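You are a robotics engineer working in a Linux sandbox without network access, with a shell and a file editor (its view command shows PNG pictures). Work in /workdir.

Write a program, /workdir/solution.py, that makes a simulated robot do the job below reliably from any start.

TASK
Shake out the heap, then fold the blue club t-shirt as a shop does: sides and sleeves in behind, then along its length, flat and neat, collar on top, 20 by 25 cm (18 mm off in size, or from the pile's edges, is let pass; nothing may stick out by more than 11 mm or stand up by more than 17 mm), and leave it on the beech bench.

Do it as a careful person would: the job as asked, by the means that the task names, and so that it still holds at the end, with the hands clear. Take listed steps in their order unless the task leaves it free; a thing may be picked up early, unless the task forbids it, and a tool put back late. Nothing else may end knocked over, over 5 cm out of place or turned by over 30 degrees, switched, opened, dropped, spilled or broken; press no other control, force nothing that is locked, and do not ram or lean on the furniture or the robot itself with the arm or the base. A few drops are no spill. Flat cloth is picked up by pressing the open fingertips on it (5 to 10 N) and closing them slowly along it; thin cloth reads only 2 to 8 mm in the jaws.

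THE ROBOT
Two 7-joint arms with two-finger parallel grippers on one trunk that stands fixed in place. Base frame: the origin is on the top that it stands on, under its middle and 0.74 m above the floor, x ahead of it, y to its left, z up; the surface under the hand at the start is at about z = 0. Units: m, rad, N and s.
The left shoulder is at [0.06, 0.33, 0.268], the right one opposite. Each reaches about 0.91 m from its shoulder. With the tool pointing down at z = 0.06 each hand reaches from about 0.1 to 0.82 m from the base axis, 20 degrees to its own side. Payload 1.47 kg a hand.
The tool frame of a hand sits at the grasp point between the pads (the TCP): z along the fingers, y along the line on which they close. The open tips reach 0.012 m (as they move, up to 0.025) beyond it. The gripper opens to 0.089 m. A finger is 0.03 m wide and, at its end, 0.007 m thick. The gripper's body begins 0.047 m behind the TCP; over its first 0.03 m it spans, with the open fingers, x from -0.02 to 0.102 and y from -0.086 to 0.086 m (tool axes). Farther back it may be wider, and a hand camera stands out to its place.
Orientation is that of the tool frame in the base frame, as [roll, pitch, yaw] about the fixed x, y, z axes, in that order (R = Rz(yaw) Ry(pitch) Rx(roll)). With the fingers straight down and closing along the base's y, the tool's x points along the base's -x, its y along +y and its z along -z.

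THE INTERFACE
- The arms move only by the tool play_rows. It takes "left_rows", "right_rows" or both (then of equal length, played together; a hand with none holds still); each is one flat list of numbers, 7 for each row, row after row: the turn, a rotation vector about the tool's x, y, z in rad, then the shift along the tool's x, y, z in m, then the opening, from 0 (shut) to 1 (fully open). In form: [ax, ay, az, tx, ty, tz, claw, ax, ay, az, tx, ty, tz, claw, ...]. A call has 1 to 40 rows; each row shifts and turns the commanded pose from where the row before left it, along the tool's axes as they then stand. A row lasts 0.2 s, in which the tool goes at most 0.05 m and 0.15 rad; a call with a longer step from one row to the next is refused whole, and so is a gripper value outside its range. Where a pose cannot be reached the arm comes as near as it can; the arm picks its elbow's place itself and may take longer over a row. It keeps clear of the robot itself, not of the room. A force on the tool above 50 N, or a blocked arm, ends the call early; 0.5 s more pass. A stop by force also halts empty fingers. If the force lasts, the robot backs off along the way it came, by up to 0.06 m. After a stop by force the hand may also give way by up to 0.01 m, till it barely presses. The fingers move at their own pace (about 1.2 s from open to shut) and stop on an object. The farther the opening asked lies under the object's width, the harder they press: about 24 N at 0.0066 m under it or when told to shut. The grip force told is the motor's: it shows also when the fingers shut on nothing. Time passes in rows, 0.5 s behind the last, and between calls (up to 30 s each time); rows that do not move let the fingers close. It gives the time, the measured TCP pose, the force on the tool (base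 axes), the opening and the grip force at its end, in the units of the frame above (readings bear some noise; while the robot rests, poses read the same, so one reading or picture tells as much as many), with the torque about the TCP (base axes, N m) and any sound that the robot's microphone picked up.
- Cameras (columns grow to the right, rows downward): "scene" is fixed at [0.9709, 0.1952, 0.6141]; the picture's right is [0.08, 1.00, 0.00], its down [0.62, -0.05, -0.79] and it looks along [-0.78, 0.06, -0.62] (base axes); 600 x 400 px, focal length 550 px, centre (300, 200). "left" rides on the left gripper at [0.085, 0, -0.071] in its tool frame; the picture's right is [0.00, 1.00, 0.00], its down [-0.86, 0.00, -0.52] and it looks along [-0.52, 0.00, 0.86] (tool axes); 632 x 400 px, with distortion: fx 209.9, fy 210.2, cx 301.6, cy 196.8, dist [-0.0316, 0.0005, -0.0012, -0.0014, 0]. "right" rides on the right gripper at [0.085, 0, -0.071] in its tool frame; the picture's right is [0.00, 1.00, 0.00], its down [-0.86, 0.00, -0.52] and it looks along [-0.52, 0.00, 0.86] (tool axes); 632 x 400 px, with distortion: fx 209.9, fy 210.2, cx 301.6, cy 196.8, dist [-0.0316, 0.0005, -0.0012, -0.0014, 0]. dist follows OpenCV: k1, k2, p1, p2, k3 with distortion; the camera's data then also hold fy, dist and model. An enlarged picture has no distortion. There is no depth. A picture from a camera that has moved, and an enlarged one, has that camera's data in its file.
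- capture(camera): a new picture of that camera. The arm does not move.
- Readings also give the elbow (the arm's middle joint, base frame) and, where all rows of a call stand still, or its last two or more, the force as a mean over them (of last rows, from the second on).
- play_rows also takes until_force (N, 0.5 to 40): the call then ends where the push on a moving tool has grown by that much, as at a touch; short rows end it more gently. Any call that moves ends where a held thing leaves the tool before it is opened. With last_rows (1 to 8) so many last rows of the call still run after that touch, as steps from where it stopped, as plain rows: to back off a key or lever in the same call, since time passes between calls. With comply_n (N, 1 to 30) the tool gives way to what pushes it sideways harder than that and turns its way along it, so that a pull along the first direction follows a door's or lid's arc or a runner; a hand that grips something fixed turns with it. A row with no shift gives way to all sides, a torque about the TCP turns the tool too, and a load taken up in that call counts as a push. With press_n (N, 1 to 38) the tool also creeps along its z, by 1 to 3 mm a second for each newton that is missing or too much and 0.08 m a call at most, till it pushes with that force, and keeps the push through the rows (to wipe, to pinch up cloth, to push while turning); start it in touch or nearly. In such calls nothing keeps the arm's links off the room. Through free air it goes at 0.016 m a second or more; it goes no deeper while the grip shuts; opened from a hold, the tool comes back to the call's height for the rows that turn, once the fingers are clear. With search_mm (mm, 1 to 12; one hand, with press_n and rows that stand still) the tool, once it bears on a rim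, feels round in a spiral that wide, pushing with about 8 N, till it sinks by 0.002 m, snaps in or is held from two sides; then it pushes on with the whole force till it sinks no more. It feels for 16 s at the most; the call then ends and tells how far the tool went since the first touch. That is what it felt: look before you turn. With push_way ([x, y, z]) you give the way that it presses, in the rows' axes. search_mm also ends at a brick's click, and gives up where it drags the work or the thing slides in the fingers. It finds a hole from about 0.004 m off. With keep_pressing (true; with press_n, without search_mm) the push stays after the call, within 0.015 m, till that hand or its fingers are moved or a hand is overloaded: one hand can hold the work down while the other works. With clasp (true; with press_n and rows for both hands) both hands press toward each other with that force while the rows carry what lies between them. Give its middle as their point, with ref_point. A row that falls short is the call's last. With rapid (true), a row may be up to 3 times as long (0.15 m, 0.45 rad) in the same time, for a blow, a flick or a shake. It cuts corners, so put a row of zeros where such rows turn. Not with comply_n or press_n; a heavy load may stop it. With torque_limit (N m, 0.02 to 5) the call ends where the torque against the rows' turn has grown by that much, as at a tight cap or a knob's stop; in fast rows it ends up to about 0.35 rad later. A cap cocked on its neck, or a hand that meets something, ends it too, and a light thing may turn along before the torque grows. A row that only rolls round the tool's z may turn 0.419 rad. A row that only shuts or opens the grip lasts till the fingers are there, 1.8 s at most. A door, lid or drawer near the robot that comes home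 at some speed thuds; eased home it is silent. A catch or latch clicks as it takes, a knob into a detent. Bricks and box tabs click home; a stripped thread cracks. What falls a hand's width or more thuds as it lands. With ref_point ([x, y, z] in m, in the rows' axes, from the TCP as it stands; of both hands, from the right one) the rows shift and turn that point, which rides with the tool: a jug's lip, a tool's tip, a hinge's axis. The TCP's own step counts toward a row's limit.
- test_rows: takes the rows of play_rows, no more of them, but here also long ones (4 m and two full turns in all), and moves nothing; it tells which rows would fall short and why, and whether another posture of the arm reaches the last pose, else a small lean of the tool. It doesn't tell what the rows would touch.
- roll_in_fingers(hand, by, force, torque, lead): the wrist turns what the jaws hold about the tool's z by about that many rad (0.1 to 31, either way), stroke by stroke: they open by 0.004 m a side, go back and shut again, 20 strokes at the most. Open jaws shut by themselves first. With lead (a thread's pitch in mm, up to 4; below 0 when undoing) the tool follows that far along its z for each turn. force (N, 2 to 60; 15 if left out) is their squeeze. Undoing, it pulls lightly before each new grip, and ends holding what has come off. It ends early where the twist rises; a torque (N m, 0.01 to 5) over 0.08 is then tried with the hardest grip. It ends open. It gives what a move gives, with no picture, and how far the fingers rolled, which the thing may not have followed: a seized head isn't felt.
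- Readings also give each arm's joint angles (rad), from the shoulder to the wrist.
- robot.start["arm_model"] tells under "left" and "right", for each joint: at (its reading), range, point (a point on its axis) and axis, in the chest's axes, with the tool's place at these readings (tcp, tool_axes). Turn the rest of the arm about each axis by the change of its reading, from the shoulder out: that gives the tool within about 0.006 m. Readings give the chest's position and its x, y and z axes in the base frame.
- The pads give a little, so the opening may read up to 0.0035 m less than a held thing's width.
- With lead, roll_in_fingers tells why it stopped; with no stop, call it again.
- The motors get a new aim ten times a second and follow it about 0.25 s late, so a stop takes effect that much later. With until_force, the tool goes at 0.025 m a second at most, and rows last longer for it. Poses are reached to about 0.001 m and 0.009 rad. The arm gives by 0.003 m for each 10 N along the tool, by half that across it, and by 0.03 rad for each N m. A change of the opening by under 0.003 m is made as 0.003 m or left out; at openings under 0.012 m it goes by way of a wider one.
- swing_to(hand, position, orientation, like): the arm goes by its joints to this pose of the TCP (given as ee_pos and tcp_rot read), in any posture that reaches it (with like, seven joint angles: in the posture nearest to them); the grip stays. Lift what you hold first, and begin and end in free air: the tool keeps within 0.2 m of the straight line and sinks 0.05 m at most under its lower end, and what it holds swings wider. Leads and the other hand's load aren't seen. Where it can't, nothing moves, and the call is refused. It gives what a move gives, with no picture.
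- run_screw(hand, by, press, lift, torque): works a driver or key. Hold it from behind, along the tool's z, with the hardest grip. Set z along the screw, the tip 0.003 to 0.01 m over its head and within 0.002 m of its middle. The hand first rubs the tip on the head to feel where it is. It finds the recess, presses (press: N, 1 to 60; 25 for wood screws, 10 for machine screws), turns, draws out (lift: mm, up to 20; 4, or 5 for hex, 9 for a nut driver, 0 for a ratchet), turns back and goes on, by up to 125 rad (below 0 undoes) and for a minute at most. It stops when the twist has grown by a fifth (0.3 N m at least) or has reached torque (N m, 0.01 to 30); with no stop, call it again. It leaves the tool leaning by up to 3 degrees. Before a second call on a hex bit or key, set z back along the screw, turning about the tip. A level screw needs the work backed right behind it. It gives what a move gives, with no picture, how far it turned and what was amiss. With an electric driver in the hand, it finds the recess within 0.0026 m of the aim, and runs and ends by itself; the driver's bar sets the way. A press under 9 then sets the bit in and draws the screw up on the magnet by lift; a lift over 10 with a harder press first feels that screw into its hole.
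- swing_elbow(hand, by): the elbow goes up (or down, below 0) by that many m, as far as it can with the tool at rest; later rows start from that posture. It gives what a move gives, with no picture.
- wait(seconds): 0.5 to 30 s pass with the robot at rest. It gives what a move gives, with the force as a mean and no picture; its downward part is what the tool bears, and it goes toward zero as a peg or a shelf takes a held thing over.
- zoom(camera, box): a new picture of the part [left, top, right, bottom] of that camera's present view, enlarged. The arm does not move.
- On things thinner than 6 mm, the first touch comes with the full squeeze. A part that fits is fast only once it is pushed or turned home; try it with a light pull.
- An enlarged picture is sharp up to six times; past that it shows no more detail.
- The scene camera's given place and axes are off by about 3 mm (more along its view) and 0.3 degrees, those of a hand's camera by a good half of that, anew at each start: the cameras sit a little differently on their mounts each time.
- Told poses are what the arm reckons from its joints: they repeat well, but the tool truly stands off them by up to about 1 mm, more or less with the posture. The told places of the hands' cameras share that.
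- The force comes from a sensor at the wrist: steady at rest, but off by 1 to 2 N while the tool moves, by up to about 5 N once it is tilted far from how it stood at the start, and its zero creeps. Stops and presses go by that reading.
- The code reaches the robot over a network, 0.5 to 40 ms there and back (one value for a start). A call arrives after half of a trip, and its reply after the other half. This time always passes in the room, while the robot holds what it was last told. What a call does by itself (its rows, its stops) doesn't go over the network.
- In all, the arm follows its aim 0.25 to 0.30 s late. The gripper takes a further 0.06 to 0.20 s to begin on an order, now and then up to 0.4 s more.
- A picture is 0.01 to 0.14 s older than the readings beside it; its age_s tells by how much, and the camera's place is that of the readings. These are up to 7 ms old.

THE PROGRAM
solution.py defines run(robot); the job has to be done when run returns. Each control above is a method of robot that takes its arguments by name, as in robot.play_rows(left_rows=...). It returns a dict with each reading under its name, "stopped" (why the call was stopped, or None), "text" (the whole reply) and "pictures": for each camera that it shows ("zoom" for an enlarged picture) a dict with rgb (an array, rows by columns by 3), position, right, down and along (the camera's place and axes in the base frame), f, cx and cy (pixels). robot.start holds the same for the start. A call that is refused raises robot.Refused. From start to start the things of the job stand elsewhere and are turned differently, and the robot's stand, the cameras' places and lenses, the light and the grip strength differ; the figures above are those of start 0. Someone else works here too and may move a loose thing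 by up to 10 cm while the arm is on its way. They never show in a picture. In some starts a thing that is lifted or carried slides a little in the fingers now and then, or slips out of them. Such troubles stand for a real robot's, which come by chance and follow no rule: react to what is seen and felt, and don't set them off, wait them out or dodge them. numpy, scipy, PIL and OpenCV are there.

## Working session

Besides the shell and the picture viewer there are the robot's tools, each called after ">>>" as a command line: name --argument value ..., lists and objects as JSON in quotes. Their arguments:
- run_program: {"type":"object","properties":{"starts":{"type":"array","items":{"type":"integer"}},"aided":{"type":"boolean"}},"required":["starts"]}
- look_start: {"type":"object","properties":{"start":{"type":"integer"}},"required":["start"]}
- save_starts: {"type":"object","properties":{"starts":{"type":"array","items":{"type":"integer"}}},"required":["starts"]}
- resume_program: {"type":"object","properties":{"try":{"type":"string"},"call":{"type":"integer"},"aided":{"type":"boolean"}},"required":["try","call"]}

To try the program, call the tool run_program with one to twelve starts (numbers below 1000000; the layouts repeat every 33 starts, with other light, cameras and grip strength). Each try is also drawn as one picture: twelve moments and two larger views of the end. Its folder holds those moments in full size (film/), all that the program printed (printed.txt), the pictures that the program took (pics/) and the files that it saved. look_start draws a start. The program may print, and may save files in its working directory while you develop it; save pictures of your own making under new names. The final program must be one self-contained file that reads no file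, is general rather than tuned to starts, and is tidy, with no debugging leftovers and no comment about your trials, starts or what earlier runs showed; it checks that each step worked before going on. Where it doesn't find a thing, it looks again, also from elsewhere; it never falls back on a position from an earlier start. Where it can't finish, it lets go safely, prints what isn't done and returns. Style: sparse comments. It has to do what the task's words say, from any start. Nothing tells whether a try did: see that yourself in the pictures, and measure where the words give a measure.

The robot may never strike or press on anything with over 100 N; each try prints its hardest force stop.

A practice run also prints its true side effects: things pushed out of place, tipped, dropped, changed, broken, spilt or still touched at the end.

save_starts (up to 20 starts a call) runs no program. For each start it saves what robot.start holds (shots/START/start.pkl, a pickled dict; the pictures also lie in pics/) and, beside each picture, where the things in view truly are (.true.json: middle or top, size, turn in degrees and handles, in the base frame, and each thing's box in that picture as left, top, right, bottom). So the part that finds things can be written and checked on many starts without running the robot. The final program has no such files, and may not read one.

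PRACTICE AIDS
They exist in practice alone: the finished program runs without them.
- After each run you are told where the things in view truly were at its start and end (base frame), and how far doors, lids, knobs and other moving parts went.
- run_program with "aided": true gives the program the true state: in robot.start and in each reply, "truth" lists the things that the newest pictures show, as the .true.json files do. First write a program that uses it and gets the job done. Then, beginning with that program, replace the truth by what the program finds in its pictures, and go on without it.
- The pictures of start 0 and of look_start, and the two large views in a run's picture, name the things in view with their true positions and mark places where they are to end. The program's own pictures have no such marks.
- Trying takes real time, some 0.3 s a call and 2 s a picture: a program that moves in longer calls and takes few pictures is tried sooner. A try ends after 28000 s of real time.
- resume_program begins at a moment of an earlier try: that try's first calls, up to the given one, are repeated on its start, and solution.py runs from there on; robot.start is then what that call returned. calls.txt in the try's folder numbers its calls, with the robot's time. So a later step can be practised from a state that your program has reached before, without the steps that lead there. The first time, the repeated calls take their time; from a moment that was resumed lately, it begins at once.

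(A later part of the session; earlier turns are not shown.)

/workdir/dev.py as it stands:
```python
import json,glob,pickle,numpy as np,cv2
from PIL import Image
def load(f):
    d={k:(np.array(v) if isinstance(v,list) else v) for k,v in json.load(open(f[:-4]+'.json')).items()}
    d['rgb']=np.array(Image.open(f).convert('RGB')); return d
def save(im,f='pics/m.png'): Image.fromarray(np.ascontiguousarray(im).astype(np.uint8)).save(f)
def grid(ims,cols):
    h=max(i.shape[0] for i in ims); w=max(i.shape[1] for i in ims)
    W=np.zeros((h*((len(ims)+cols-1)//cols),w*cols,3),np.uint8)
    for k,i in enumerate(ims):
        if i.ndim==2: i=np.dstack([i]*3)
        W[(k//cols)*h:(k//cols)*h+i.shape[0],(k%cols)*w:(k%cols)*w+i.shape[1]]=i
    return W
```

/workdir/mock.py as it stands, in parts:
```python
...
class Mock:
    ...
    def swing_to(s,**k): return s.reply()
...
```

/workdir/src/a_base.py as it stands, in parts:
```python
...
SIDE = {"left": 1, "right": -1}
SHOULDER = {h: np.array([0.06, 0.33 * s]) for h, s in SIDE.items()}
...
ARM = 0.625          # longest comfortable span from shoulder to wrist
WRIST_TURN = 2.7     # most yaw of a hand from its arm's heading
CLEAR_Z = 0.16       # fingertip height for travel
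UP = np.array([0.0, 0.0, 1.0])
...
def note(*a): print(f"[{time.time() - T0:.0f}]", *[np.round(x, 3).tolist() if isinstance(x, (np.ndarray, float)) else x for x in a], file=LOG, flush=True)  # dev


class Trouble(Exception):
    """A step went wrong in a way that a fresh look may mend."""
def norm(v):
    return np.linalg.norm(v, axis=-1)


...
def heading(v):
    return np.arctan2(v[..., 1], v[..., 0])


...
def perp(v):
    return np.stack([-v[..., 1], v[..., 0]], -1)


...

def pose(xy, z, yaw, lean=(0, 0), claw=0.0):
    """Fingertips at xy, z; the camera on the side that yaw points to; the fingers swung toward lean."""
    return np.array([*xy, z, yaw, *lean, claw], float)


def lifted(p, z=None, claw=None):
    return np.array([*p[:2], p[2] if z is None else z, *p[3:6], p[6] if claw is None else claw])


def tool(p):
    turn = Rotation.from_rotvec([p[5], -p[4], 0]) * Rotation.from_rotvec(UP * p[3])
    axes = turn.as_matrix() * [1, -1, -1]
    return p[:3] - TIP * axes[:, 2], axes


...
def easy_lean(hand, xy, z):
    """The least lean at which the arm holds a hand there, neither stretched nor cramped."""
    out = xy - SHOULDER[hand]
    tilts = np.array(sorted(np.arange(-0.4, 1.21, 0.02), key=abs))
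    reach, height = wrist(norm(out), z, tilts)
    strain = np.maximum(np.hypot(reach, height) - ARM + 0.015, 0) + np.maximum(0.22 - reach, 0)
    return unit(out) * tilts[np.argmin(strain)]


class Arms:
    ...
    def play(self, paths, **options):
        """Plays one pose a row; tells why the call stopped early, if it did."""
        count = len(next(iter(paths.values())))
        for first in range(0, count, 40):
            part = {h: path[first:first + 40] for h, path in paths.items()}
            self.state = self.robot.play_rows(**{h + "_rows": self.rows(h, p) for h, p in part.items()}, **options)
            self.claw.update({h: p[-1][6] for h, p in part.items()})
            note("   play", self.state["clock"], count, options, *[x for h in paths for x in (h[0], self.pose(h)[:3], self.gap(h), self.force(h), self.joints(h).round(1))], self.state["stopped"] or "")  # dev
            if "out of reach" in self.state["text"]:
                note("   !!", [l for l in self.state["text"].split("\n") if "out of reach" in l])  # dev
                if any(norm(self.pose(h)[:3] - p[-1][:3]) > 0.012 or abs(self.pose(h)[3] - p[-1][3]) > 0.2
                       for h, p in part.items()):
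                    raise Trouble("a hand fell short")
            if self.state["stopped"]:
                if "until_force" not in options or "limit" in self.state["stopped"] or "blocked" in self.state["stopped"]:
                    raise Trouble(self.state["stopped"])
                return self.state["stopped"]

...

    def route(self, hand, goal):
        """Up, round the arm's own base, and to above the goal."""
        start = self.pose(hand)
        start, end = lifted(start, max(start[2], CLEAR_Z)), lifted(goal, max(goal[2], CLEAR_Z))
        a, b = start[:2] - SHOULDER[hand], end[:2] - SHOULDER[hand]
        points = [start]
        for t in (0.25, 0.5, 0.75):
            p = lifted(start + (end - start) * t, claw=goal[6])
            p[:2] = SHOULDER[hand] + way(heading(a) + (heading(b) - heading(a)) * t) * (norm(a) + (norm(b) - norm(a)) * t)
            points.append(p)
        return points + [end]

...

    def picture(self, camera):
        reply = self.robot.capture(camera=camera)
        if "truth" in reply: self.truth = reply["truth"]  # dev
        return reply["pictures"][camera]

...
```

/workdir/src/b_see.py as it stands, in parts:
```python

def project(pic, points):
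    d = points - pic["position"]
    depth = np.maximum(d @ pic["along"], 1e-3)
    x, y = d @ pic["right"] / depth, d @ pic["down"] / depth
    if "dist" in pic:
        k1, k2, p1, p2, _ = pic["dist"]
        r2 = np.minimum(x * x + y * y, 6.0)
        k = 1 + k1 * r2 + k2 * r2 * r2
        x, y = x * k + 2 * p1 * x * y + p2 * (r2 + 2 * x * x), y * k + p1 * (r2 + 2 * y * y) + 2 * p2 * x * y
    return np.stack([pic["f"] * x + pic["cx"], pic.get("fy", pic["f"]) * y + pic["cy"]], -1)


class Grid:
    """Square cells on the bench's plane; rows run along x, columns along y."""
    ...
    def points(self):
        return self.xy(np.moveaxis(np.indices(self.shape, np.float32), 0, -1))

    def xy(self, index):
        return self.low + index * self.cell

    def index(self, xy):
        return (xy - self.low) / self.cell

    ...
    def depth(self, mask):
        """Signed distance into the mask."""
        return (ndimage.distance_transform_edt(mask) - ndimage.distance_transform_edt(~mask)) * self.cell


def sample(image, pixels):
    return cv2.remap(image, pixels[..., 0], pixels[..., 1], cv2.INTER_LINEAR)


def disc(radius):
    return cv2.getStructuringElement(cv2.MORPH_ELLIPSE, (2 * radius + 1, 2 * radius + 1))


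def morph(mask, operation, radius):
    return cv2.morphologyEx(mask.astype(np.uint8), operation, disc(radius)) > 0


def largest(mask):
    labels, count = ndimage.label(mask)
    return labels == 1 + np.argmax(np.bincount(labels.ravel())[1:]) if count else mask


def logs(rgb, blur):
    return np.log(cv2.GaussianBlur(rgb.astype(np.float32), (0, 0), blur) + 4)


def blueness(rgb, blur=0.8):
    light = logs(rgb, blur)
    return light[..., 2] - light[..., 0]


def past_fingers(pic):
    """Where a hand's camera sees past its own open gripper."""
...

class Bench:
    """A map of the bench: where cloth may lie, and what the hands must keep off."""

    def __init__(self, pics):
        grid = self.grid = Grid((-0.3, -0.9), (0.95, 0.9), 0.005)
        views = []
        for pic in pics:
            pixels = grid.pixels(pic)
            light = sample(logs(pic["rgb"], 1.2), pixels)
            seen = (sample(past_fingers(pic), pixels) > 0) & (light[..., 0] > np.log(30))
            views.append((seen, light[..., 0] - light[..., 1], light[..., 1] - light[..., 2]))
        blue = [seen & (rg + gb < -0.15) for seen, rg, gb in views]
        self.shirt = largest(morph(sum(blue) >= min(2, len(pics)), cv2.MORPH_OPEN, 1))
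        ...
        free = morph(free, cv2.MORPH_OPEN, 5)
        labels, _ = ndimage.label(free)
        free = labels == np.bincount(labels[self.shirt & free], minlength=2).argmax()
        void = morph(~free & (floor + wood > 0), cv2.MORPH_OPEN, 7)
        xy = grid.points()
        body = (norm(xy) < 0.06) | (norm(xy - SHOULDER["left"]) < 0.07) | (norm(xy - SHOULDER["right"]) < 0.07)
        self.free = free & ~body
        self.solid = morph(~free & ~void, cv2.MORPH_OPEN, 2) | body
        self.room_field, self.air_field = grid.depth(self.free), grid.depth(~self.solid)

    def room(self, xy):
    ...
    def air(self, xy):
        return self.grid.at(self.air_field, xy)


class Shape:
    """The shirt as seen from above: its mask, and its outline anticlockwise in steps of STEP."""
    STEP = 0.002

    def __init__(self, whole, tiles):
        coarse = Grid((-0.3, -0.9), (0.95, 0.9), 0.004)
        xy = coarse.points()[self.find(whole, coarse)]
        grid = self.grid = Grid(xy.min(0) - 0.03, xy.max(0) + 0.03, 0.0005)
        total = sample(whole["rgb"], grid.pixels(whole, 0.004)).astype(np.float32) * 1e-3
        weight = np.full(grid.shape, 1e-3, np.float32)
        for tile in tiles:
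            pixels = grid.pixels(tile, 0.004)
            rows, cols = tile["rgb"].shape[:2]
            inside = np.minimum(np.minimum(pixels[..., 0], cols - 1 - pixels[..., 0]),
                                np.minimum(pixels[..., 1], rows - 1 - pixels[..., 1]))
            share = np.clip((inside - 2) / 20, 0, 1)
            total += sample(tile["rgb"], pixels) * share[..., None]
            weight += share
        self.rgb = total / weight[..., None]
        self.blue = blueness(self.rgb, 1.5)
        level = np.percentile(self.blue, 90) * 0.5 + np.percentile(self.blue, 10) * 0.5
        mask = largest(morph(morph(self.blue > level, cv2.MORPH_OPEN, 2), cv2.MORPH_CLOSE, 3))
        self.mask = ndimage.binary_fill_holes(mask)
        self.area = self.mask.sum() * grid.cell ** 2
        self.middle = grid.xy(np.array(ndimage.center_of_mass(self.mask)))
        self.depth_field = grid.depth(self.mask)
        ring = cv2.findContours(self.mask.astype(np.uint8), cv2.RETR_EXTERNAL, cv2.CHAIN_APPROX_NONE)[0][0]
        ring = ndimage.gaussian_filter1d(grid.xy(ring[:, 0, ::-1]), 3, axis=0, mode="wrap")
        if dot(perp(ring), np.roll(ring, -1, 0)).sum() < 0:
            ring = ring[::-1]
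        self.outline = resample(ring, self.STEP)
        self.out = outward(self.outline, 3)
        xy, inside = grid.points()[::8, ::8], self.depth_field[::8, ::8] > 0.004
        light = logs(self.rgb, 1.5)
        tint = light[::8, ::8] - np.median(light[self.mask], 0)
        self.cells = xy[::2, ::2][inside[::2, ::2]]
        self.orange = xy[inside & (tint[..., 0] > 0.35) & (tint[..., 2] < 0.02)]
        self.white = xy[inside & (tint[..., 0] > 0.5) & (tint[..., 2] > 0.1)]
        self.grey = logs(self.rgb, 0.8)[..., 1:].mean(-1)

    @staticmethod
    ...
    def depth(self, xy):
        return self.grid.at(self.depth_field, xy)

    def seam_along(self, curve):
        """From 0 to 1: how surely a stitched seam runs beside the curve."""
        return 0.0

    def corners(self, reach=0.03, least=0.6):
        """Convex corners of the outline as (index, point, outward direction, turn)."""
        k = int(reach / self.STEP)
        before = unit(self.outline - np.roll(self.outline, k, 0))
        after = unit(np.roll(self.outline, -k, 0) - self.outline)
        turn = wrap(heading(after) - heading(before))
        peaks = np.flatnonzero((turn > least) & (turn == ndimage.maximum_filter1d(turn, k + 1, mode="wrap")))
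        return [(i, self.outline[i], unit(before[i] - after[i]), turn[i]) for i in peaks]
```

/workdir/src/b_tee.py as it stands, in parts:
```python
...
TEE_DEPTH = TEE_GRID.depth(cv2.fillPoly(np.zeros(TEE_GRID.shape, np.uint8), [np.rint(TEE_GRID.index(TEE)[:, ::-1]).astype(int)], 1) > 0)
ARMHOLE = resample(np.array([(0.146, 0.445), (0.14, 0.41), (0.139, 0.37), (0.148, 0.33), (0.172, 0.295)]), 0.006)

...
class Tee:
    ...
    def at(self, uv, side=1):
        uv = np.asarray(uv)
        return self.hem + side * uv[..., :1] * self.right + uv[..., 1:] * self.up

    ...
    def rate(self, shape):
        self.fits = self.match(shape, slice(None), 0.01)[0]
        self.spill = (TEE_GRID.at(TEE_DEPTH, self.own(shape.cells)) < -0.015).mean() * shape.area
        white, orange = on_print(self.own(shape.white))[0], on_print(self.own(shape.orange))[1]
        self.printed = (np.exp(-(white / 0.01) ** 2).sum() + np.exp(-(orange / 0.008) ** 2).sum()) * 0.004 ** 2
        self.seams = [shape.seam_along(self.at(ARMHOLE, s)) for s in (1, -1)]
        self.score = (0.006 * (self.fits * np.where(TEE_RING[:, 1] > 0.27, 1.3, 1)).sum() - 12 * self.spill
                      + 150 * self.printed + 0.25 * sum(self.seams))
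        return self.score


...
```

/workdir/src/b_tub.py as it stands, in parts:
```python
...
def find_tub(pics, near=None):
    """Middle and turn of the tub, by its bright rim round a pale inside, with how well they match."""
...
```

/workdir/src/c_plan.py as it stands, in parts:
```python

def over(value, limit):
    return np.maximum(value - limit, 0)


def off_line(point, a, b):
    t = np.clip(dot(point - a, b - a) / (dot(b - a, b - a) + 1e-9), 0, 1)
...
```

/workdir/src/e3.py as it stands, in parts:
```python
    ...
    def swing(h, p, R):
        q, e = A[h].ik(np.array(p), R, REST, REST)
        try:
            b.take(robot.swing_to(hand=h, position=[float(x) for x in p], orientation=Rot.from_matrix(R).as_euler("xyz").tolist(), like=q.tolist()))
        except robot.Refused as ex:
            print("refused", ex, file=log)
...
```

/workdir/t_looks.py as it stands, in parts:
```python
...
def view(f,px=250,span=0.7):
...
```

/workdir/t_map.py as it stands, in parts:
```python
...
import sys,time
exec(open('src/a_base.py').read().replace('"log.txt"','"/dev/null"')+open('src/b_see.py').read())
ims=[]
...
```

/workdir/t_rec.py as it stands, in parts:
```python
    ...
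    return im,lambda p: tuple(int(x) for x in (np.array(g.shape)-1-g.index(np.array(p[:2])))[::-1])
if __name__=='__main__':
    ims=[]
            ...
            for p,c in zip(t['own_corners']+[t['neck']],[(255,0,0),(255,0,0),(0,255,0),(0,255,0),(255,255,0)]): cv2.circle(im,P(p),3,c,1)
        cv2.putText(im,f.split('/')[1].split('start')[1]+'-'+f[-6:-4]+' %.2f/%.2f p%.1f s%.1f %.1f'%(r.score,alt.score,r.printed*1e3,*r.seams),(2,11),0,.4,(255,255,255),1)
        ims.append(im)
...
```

View /workdir/pics/m.png

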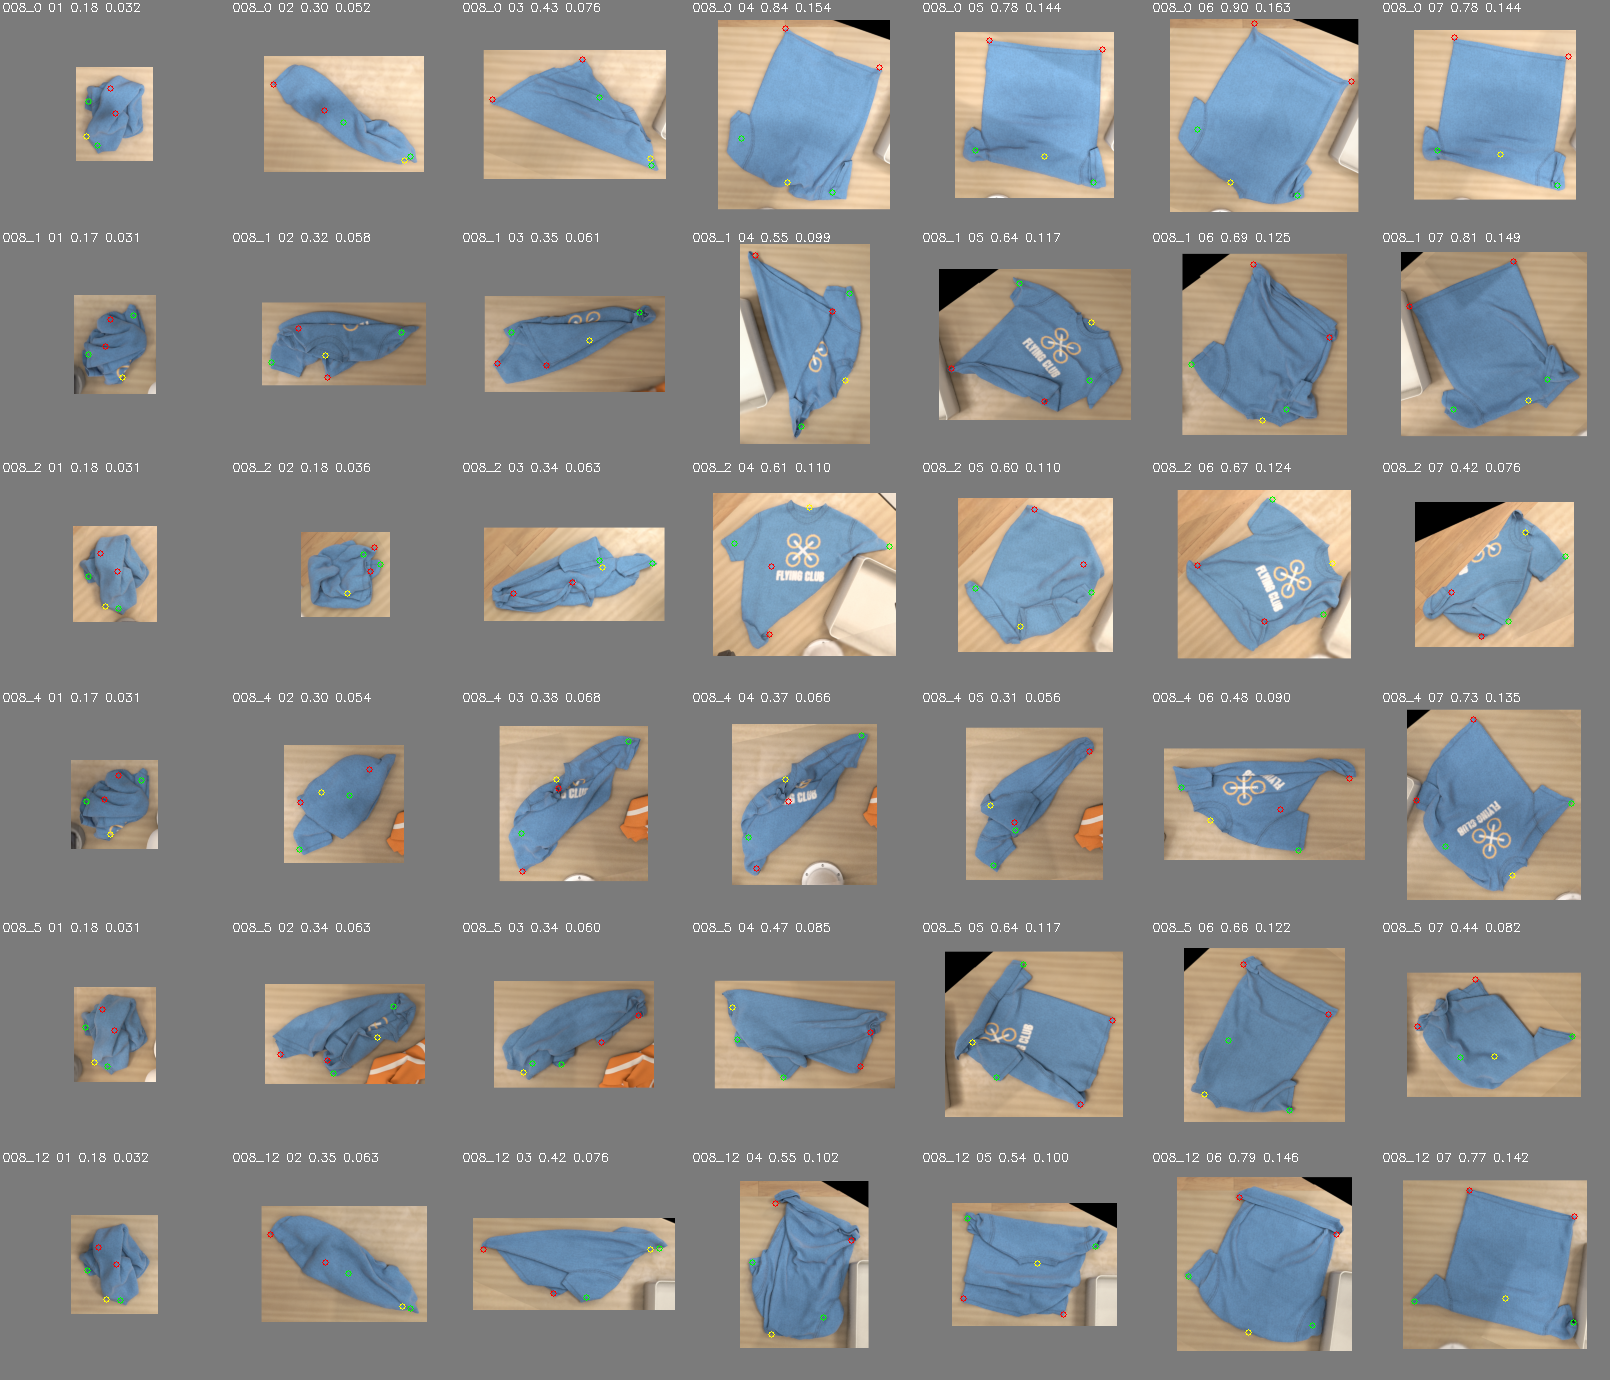

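```bash
cd /workdir && which gcc cc g++ clang tcc rustc go as ld; pip list 2>/dev/null | head -40; python3 - <<'E'
import sys
sys.argv=['x']
exec(open('t_looks.py').read().split("if __name__")[0])
save(grid([view(f,620,0.68) for f in ('runs/008_start0/look04.pkl','runs/008_start0/look06.pkl','runs/008_start12/look06.pkl','runs/008_start5/look06.pkl')],2))
E
```

```text
which: no gcc in (/usr/local/sbin:/usr/local/bin:/usr/sbin:/usr/bin:/sbin:/bin)
which: no cc in (/usr/local/sbin:/usr/local/bin:/usr/sbin:/usr/bin:/sbin:/bin)
which: no g++ in (/usr/local/sbin:/usr/local/bin:/usr/sbin:/usr/bin:/sbin:/bin)
which: no clang in (/usr/local/sbin:/usr/local/bin:/usr/sbin:/usr/bin:/sbin:/bin)
which: no tcc in (/usr/local/sbin:/usr/local/bin:/usr/sbin:/usr/bin:/sbin:/bin)
which: no rustc in (/usr/local/sbin:/usr/local/bin:/usr/sbin:/usr/bin:/sbin:/bin)
which: no go in (/usr/local/sbin:/usr/local/bin:/usr/sbin:/usr/bin:/sbin:/bin)
which: no as in (/usr/local/sbin:/usr/local/bin:/usr/sbin:/usr/bin:/sbin:/bin)
which: no ld in (/usr/local/sbin:/usr/local/bin:/usr/sbin:/usr/bin:/sbin:/bin)
```

View /workdir/pics/m.png

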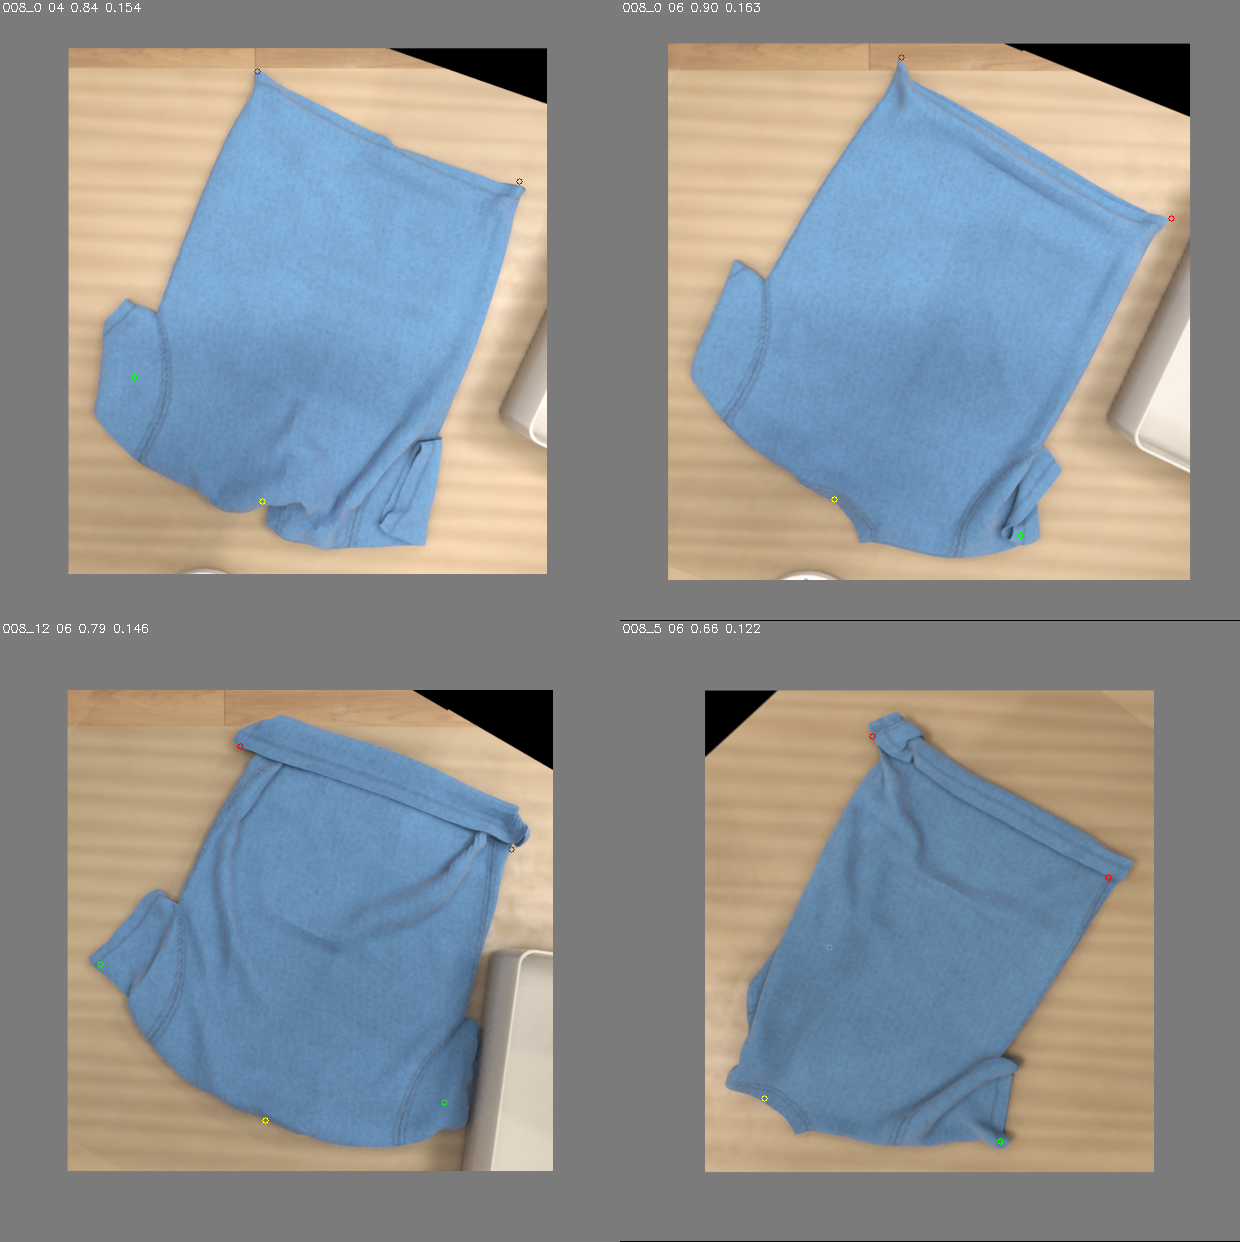

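```bash
cd /workdir && grep -n -B7 -A3 "TROUBLE" runs/008_start13/log.txt | cut -c1-330 | head -70; grep -h "test:" runs/008_*/log.txt | cut -c1-300 | head; python3 - <<'E'
import pickle
w,t,T=pickle.load(open('runs/008_start0/look06.pkl','rb'))
print(T)
s=pickle.load(open('shots/0/start.pkl','rb'))
print(s['arm_model']['left'])
E
```

```text
50-[1496]    play 82.0 3 {} l [0.612, 0.37, 0.007] 0.044 [0.0, 0.0, 0.3] [-0.4, 0.6, 0.4, 1.9, -0.3, 0.7, 1.3] r [0.401, 0.154, 0.007] 0.044 [-0.1, 0.0, 0.2] [0.6, 0.7, 0.4, 1.7, -0.4, 0.8, 2.0] 
51-[1577]    play 84.8 5 {'press_n': 7} l [0.613, 0.361, 0.002] 0.006 [1.7, -1.0, 6.2] [-0.4, 0.6, 0.4, 1.9, -0.3, 0.7, 1.3] r [0.408, 0.151, 0.003] 0.003 [1.0, 1.4, 7.2] [0.6, 0.7, 0.4, 1.7, -0.4, 0.8, 2.0] 
52-[1660]    play 86.7 7 {'rapid': True} l [0.452, 0.321, 0.47] 0.005 [-0.2, 0.2, -0.4] [-0.4, -0.1, 0.4, 1.4, 0.0, 1.9, 1.4] r [0.303, 0.06, 0.469] 0.003 [0.4, -0.4, -0.9] [0.5, 0.1, 0.6, 1.1, -0.1, 1.9, 1.6] 
53-[1718]    play 88.9 8 {'until_force': 2.5} l [0.467, 0.346, 0.471] 0.005 [-1.1, -1.9, -0.1] [-0.4, -0.1, 0.4, 1.3, 0.0, 1.9, 1.4] r [0.287, 0.035, 0.471] 0.003 [1.0, 1.9, -0.6] [0.5, -0.0, 0.5, 1.3, 0.0, 1.9, 1.6] stopped in row 8 (right hand): the force on the tool changed by as much as was asked; the commanded pose now lies
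54-[1718]   taut 0.321 0.301 0.359 [-1.1, -1.9, -0.1] [1.0, 1.9, -0.6]
55-[1796]    play 91.3 9 {'rapid': True} l [0.461, 0.342, 0.474] 0.005 [-0.2, -0.7, -0.2] [-0.4, -0.1, 0.4, 1.3, 0.0, 1.9, 1.4] r [0.288, 0.041, 0.474] 0.003 [0.5, 0.8, -0.9] [0.5, 0.1, 0.6, 1.2, -0.0, 1.9, 1.6] 
56-[1896]    play 95.2 16 {'rapid': True} l [0.625, 0.247, 0.024] 0.005 [-0.3, -1.3, -0.8] [-0.2, 0.6, 0.4, 1.8, -0.3, 0.8, 1.8] r [0.45, -0.048, 0.028] 0.003 [0.4, 0.7, -0.3] [0.3, 0.3, 0.3, 2.2, -0.2, 0.6, 1.3] stopped in row 16 (right hand): the force on the tool passed its limit at 50 N (the readings are from after the stop)
57:[1896] TROUBLE stopped in row 16 (right hand): the force on the tool passed its limit at 50 N (the readings are from after the stop); the commanded pose is now the measured one
58-[1916]    play 96.8 1 {} l [0.626, 0.247, 0.026] 0.045 [-0.2, -0.1, 0.2] [-0.2, 0.6, 0.4, 1.8, -0.3, 0.8, 1.8] r [0.451, -0.048, 0.028] 0.044 [0.1, 0.3, 0.1] [0.3, 0.3, 0.3, 2.2, -0.2, 0.6, 1.3] 
59-[1929]    play 98.7 3 {} l [0.626, 0.248, 0.159] 0.045 [0.3, 0.0, 0.6] [-0.2, 0.4, 0.4, 1.7, -0.2, 1.1, 1.7] r [0.45, -0.048, 0.159] 0.044 [-0.1, 0.0, -0.3] [0.3, 0.1, 0.4, 2.1, -0.0, 1.0, 1.2] 
60-[1933]    play 101.2 9 {'rapid': True} l [0.481, 0.14, 0.46] 0.088 [-0.2, -0.2, 0.3] [-0.3, -0.2, 0.6, 1.6, 0.2, 1.5, -0.1] r [0.408, -0.419, 0.332] 0.089 [-0.1, 0.1, -0.3] [-0.1, -0.4, -0.1, 2.1, -0.1, 1.5, 0.1] 
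61-[1937] LOOK 5 101.2 left area 0.142
62-[1937] TRUTH 0.78 [[0.516, 0.393, 0.006], [0.627, 0.234, 0.048], [0.443, -0.043, 0.021], [0.257, 0.243, 0.001]] [0.267, 0.03, 0.003] curtain
63-[1937]    curtain cost 0.023
64-[1937]   spread 0.031 [0.565, 0.03] [-0.866, 0.5] -1 -1.523
65-[1944]    play 104.7 10 {'rapid': True} l [0.258, 0.07, 0.184] 0.044 [0.0, -0.1, 0.6] [-0.2, -0.8, 0.9, 2.5, 0.7, 1.3, 1.1] r [0.451, -0.098, 0.168] 0.045 [-0.2, -0.7, -2.7] [0.4, 0.0, 0.1, 2.1, -0.0, 1.0, -1.1] stopped in row 10 (left hand): the arm was blocked (upper arm on something outside); the commanded pose is now the 
66:[1944] TROUBLE stopped in row 10 (left hand): the arm was blocked (upper arm on something outside); the commanded pose is now the measured one
67-[1945]    play 105.4 1 {} l [0.258, 0.07, 0.184] 0.044 [-0.2, 0.2, 0.4] [-0.2, -0.8, 0.9, 2.5, 0.7, 1.3, 1.1] r [0.455, -0.1, 0.174] 0.045 [-0.1, 0.1, -0.2] [0.4, -0.0, 0.1, 2.1, 0.0, 1.0, -1.1] 
68-[1947]    play 106.2 1 {} l [0.258, 0.069, 0.184] 0.044 [-0.1, 0.1, 0.3] [-0.2, -0.8, 0.9, 2.5, 0.7, 1.3, 1.1] r [0.455, -0.1, 0.174] 0.045 [-0.1, 0.0, -0.2] [0.4, -0.0, 0.1, 2.1, 0.0, 1.0, -1.1] 
69-[1951]    play 109.3 9 {'rapid': True} l [0.39, 0.169, 0.46] 0.089 [0.0, -0.1, 0.2] [-0.0, -0.5, 0.3, 1.8, 0.2, 1.6, -0.2] r [0.408, -0.418, 0.329] 0.089 [0.0, -0.1, -0.2] [-0.1, -0.4, -0.1, 2.1, -0.1, 1.5, 0.1] 
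70-[1957] LOOK 6 109.3 left area 0.142
71-[1957] TRUTH 0.78 [[0.516, 0.393, 0.006], [0.627, 0.234, 0.048], [0.443, -0.043, 0.021], [0.257, 0.243, 0.001]] [0.267, 0.03, 0.003] curtain
72-[1957]    curtain cost 0.023
73-[1957]   spread 0.023 [0.565, 0.03] [-0.866, 0.5] -1 -1.528
74-[1962]    play 113.4 10 {'rapid': True} l [0.263, 0.077, 0.2] 0.045 [0.1, -0.1, 0.5] [-0.1, -0.8, 0.8, 2.5, 0.6, 1.3, 1.1] r [0.464, -0.124, 0.182] 0.044 [-0.1, 0.1, -0.1] [0.4, -0.0, 0.1, 2.1, 0.0, 1.0, -1.0] stopped in row 10 (left hand): the arm was blocked (upper arm on something outside); the commanded pose is now the me
75:[1962] TROUBLE stopped in row 10 (left hand): the arm was blocked (upper arm on something outside); the commanded pose is now the measured one
76-[1963]    play 114.9 1 {} l [0.263, 0.077, 0.2] 0.045 [0.0, 0.1, 0.3] [-0.1, -0.8, 0.8, 2.5, 0.6, 1.3, 1.1] r [0.463, -0.125, 0.182] 0.044 [0.0, 0.0, -0.2] [0.4, -0.0, 0.1, 2.1, 0.0, 1.0, -1.0] 
77-[1964]    play 115.6 1 {} l [0.263, 0.077, 0.2] 0.045 [-0.3, -0.1, 0.6] [-0.1, -0.8, 0.8, 2.5, 0.6, 1.3, 1.1] r [0.463, -0.125, 0.182] 0.044 [-0.1, 0.1, -0.1] [0.4, -0.0, 0.1, 2.1, 0.0, 1.0, -1.0] 
78-[1968]    play 118.1 9 {'rapid': True} l [0.393, 0.17, 0.459] 0.089 [-0.5, -0.2, 0.4] [0.1, -0.5, 0.2, 1.8, 0.2, 1.6, -0.1] r [0.41, -0.419, 0.331] 0.089 [0.1, 0.0, -0.3] [-0.1, -0.4, -0.1, 2.1, -0.1, 1.5, 0.1] 
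[30]    test: left hand would fall short: row 5, 6 (row 5: the arm would meet the other arm; short by 0.016 m and 0.052 rad; another posture of the arm reaches the last pose)
[1041]    test: left hand would fall short: row 9, 10 (row 9: the arm would meet the other arm; short by 0.011 m and 0.0 rad; another posture of the arm reaches the last pose)
[1046]    test: left hand would fall short: row 9, 10 (row 9: the arm would meet the other arm; short by 0.011 m and 0.0 rad; another posture of the arm reaches the last pose)
[1051]    test: left hand would fall short: row 9, 10 (row 9: the arm would meet the other arm; short by 0.011 m and 0.0 rad; another posture of the arm reaches the last pose)
[1055]    test: left hand would fall short: row 9, 10 (row 9: the arm would meet the other arm; short by 0.011 m and 0.0 rad; another posture of the arm reaches the last pose)
[1061]    test: left hand would fall short: row 9, 10 (row 9: the arm would meet the other arm; short by 0.011 m and 0.0 rad; another posture of the arm reaches the last pose)
[1068]    test: left hand would fall short: row 9, 10 (row 9: the arm would meet the other arm; short by 0.026 m and 0.017 rad; another posture of the arm reaches the last pose)
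[1425]    test: left hand would fall short: row 9 (row 9: the arm would meet the other arm; short by 0.003 m and 0.0 rad; another posture of the arm reaches the last pose)
[1428]    test: left hand would fall short: row 9 (row 9: the arm would meet the other arm; short by 0.003 m and 0.0 rad; another posture of the arm reaches the last pose)
[1431]    test: left hand would fall short: row 9 (row 9: the arm would meet the other arm; short by 0.003 m and 0.0 rad; another posture of the arm reaches the last pose)
[{'name': 'beech bench', 'top': [0.248, 0.235, 0.0], 'size': [1.28, 0.85], 'yaw': -90.0}, {'name': 'blue club t-shirt', 'centre': [0.38, 0.206, 0.005], 'corners': [[0.686, 0.23, 0.008], [0.34, 0.456, 0.009], [0.144, 0.119, 0.003], [0.51, -0.066, 0.007]], 'top_z': 0.027, 'own_corners': [[0.686, 0.23, 0.008], [0.51, -0.066, 0.007], [0.162, 0.099, 0.025], [0.362, 0.401, 0.001]], 'lies_open': 0.9, 'neck': [0.202, 0.303, 0.003]}, {'name': 'shirt tub', 'centre': [0.371, -0.164, 0.043], 'size': [0.3, 0.23, 0.085], 'yaw': -25.0, 'tilt': 0, 'foot_top_z': [0.0, 0.085]}]
{'at': [-0.5716, -0.32777, 0.1124, 2.23926, 0.03787, 1.23011, 2.66372], 'range': [[-3.05433, 3.05433], [-2.02458, 2.05949], [-3.05433, 3.05433], [-0.05236, 3.15905], [-3.05433, 3.05433], [-1.65806, 3.10669], [-3.05433, 3.05433]], 'point': [[0.06, 0.33, 0.0], [0.06, 0.33, 0.0], [-0.0193, 0.279, 0.2774], [0.0254, 0.3007, 0.2942], [0.3363, 0.4585, 0.2522], [0.3363, 0.4585, 0.2522], [0.4036, 0.4934, 0.1551]], 'axis': [[0.0, 0.0, -1.0], [-0.541, 0.841, 0.0], [0.2708, 0.1742, -0.9467], [-0.4483, 0.8932, 0.0361], [-0.8364, -0.4333, 0.3357], [-0.4599, 0.888, 0.0004], [0.0016, 0.0004, 1.0]], 'slides': [False, False, False, False, False, False, False], 'tcp': [0.4034, 0.4933, 0.0053], 'tool_axes': [[-1.0, 0.0, 0.0016],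 [0.0, 1.0, -0.0004], [-0.0016, -0.0004, -1.0]]}
```

```bash
cd /workdir && mkdir -p old && cp -r src old/src_008
python3 - <<'E'
s=open('src/a_base.py').read()
s=s.replace("WRIST_TURN = 2.7 ","WRIST_TURN = 2.85")
s=s.replace("np.maximum(0.22 - reach, 0)","np.maximum(0.25 - reach, 0)")
s=s.replace('''def pose(xy, z, yaw''','''def over(value, limit):
    return np.maximum(value - limit, 0)


def pose(xy, z, yaw''')
s=s.replace("np.maximum(np.hypot(reach, height) - ARM + 0.015, 0) + np.maximum(0.25 - reach, 0)","over(np.hypot(reach, height), ARM - 0.015) + over(0.25, reach)")
a=s.index("    def route(self"); b=s.index("    def picture(self")
s=s[:a]+'''    def swing(self, hand, p):
        """Goes by the joints, ending with the elbow over the arm's own line; False if the robot refuses."""
        now, joints = self.pose(hand), self.joints(hand)
        if norm(now[:3] - p[:3]) < 0.004 and norm(now[3:6] - p[3:6]) < 0.03 and abs(joints[2]) < 0.5:
            return True
        tcp, axes = tool(p)
        out = heading(p[:2] - SHOULDER[hand])
        like = np.array([-SIDE[hand] * out, -0.3, 0, 1.9, 0, 1.3, SIDE[hand] * (p[3] - out)])
        try:
            self.state = self.robot.swing_to(hand=hand, position=tcp.tolist(), like=like.tolist(),
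                                             orientation=Rotation.from_matrix(axes).as_euler("xyz").tolist())
        except self.robot.Refused as refusal:
            note("   swing refused", hand, p, str(refusal))  # dev
            return False
        note("   swing", self.state["clock"], hand[0], self.pose(hand), self.joints(hand).round(1), self.state["stopped"] or "")  # dev
        if self.state["stopped"]:
            raise Trouble(self.state["stopped"])
        return True

    def travel(self, goals):
        """Takes the hands through free air to their goals, whichever can go first."""
        waiting = [h for h, p in goals.items() if not self.swing(h, p)]
        if waiting and (len(waiting) == len(goals) or not self.swing(waiting[0], goals[waiting[0]])):
            return False
        claws = {h: [lifted(self.pose(h), claw=p[6])] for h, p in goals.items() if abs(p[6] - self.claw[h]) > 0.05}
        if claws:
            self.play(claws)
        return True

'''+s[b:]
s=s.replace("self.joints(h).round(1))], self.state","self.joints(h).round(1), round(self.state[h + '_elbow'][0], 2))], self.state")
open('src/a_base.py','w').write(s)
E
sed -n 1,12p runs/008_start0/calls.txt | cut -c1-200; grep -n swing runs/008_start0/calls.txt | cut -c1-300; cat t_tub.py; cat t_map.py
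```

```text
1 3.4 s play_rows
2 3.4 s capture
3 3.5 s capture
4 5.8 s play_rows
5 5.8 s capture
6 5.8 s capture
7 8.2 s play_rows
8 8.2 s capture
9 8.3 s zoom
10 8.3 s zoom
11 10.9 s play_rows
12 10.9 s test_rows
36:36 59.6 s swing_to
from dev import *
import sys,time,os
exec(''.join(open(f'src/{f}.py').read() for f in ('a_base','b_see','b_tub')).replace('open("log.txt", "a")','sys.stdout'))
for d in sorted(glob.glob(sys.argv[1])):
    fs=[f for f in sorted(glob.glob(d+'/pics/*.png')) if not f.split('/')[-1].startswith('000') and 'zoom' not in f and 'scene' not in f][:4]
    t=time.time(); s,m,a=find_tub([load(f) for f in fs]); out=f'{d[5:]} {s:.2f} {m.round(3)} {np.degrees(a):.0f} t={time.time()-t:.1f} |'
    for f in sorted(glob.glob(d+'/look*.pkl')):
        whole,_,T=pickle.load(open(f,'rb'))[:3]; T=T['things'] if isinstance(T,dict) else T
        T=[t for t in T or [] if 'tub' in t['name']]
        s2,m2,a2=find_tub([whole],m)
        out+=f' {s2:.2f}:'+(f'{1000*norm(m2-T[0]["centre"][:2]):.0f}' if T else f'({1000*norm(m2-m):.0f})')
    print(out)
from dev import *
import sys,time
exec(open('src/a_base.py').read().replace('"log.txt"','"/dev/null"')+open('src/b_see.py').read())
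ims=[]
for d in sorted(glob.glob(sys.argv[1])):
    fs=[f for f in sorted(glob.glob(d+'/pics/*.png')) if not f.split('/')[-1].startswith('000') and 'zoom' not in f and 'scene' not in f][:4]
    pics=[load(f) for f in fs]
    t=time.time(); B=Bench(pics); dt=time.time()-t
    v=np.dstack([B.solid*200,B.free*200,B.shirt*255]).astype(np.uint8)
    w=np.dstack([B.votes[1],B.votes[0],B.votes[2]])*60
    ims+=[v[::-1,::-1],w.astype(np.uint8)[::-1,::-1]]
print(dt)
save(grid(ims,4))
```

```bash
cd /workdir && python3 - <<'E'
s=open('src/b_see.py').read()
# move the tub finder in front of the map, give the map walls and the tub
a=s.index("class Bench:"); b=s.index("class Shape:")
bench=s[a:b]
tub='''def find_tub(pics, known=None):
    """Fits the tub's bright rim round a pale inside: (match, middle, turn), and the match at the known place."""
    grid = Grid(*WORLD, 0.004) if known is None else Grid(known[0] - 0.34, known[0] + 0.34, 0.004)
    rim, pale, count = (np.zeros(grid.shape, np.float32) for _ in range(3))
    for pic in pics:
        pixels = grid.pixels(pic, TUB_Z)
        seen = sample(past_fingers(pic), pixels) > 0
        light = logs(pic["rgb"], 0.7)[..., 2]
        ridge = np.clip(light - cv2.morphologyEx(light, cv2.MORPH_OPEN, disc(3)), 0, 0.15) / 0.15
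        blue = sample(blueness(pic["rgb"], 2), pixels)
        wood = np.percentile(blue[seen], 30) if seen.any() else 0
        rim += seen * sample(ridge, pixels)
        pale += seen * (blue > wood + 0.2) * (blue < wood + 0.8)
        count += seen
    rim, pale = cv2.GaussianBlur(rim / np.maximum(count, 1), (0, 0), 0.8), pale / np.maximum(count, 1)
    offsets = (np.moveaxis(np.indices((111, 111)), 0, -1) - 55) * grid.cell
    best, stayed = (-np.inf, None, None), 0
    for turn in np.radians(np.arange(0, 180, 2)):
        out = beyond_tub(offsets, turn)
        line, inside, round_it = np.exp(-(out / 0.003) ** 2), out < -0.04, (out > 0.01) & (out < 0.025)
        score = (cv2.filter2D(rim, -1, line / line.sum() - round_it / round_it.sum())
                 + 0.3 * cv2.filter2D(pale, -1, inside / inside.sum() - round_it / round_it.sum()))
        i = np.unravel_index(np.argmax(score), score.shape)
        if score[i] > best[0]:
            best = score[i], grid.xy(np.array(i)), turn
        if known is not None and abs(np.sin(turn - known[1])) < 0.05:
            stayed = max(stayed, score[norm(grid.points() - known[0]) < 0.01].max())
    return best, stayed


def beyond_tub(offsets, turn):
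    return (np.abs(offsets @ np.array([way(turn), perp(way(turn))]).T) - TUB / 2).max(-1)


'''
bench=bench.replace("Grid((-0.3, -0.9), (0.95, 0.9), 0.005)","Grid(*WORLD, 0.005)")
bench=bench.replace('''        self.room_field, self.air_field = grid.depth(self.free), grid.depth(~self.solid)
''','''        top = cv2.fillConvexPoly(np.zeros(grid.shape, np.uint8), cv2.convexHull(np.argwhere(free)[:, ::-1].astype(np.int32)), 1)
        self.wall_field = grid.depth(~morph(self.solid & (top == 0), cv2.MORPH_OPEN, 8))
        self.tub = None
        self.add_tub(pics)

    def add_tub(self, pics):
        (match, middle, turn), _ = find_tub(pics, self.tub)
        note("TUB", match, middle, np.degrees(turn))  # dev
        if match > 0.2:
            self.tub = middle, turn
            taken = beyond_tub(self.grid.points() - middle, turn) < 0.004
            self.free, self.solid = self.free & ~taken, self.solid | taken
        self.room_field, self.air_field = self.grid.depth(self.free), self.grid.depth(~self.solid)

    def tub_moved(self, pics):
        if self.tub is None:
            return False
        (match, middle, _), stayed = find_tub(pics, self.tub)
        note("  tub check", match, stayed, middle - self.tub[0])  # dev
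        return match > 0.2 and stayed < 0.65 * match
''')
bench=bench.replace('''        return self.grid.at(self.air_field, xy)
''','''        return self.grid.at(self.air_field, xy)

    def wall(self, xy):
        return self.grid.at(self.wall_field, xy)
''')
s=s[:a]+tub+bench+s[b:]
s=s.replace("Grid((-0.3, -0.9), (0.95, 0.9), 0.004)","Grid(*WORLD, 0.004)")
s=s.replace("\n\ndef project(",'''

WORLD = (-0.3, -0.9), (0.95, 0.9)
TUB, TUB_Z = np.array([0.296, 0.226]), 0.085


def project(''',1)
s=s.replace("mask = largest(morph(morph(self.blue > level, cv2.MORPH_OPEN, 2), cv2.MORPH_CLOSE, 3))",
"""mask = largest(morph(morph(self.blue > level, cv2.MORPH_OPEN, 2), cv2.MORPH_CLOSE, 3))""")
a=s.index("    def seam_along"); b=s.index("    def corners")
s=s[:a]+s[b:]
s=s.replace('''        self.grey = logs(self.rgb, 0.8)[..., 1:].mean(-1)
''','')
open('src/b_see.py','w').write(s)
t=open('src/b_tee.py').read()
t=t.replace('''        self.seams = [shape.seam_along(self.at(ARMHOLE, s)) for s in (1, -1)]
''','').replace(" + 0.25 * sum(self.seams))",")")
a=t.index("ARMHOLE ="); t=t[:a]+t[t.index("\n",a)+1:]
open('src/b_tee.py','w').write(t)
E
rm src/b_tub.py; sed -i "s/ s%.1f %.1f'%(r.score,alt.score,r.printed\*1e3,\*r.seams)/'%(r.score,alt.score,r.printed*1e3)/" t_rec.py
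cat > t_map.py <<'E'
from dev import *
import sys,time
exec(''.join(open(f'src/{f}.py').read() for f in ('a_base','b_see','b_tee')).replace('"log.txt"','"/dev/null"'))
def survey_pics(d): return [load(f) for f in [f for f in sorted(glob.glob(d+'/pics/*.png')) if not f.split('/')[-1].startswith('000') and 'zoom' not in f and 'scene' not in f][:4]]
if __name__=='__main__':
    ims=[]
    for d in sorted(glob.glob(sys.argv[1])):
        t=time.time(); B=Bench(survey_pics(d)); dt=time.time()-t
        v=np.dstack([B.solid*150+(B.wall_field<0)*100,B.free*200,B.shirt*255]).astype(np.uint8)
        v=np.ascontiguousarray(v[::-1,::-1]); cv2.putText(v,d[5:],(2,12),0,.45,(255,255,255),1)
        ims+=[v]
    print(dt)
    save(grid(ims,4))
E
python3 t_map.py 'runs/008_*'
```

```text
1.274996280670166
```

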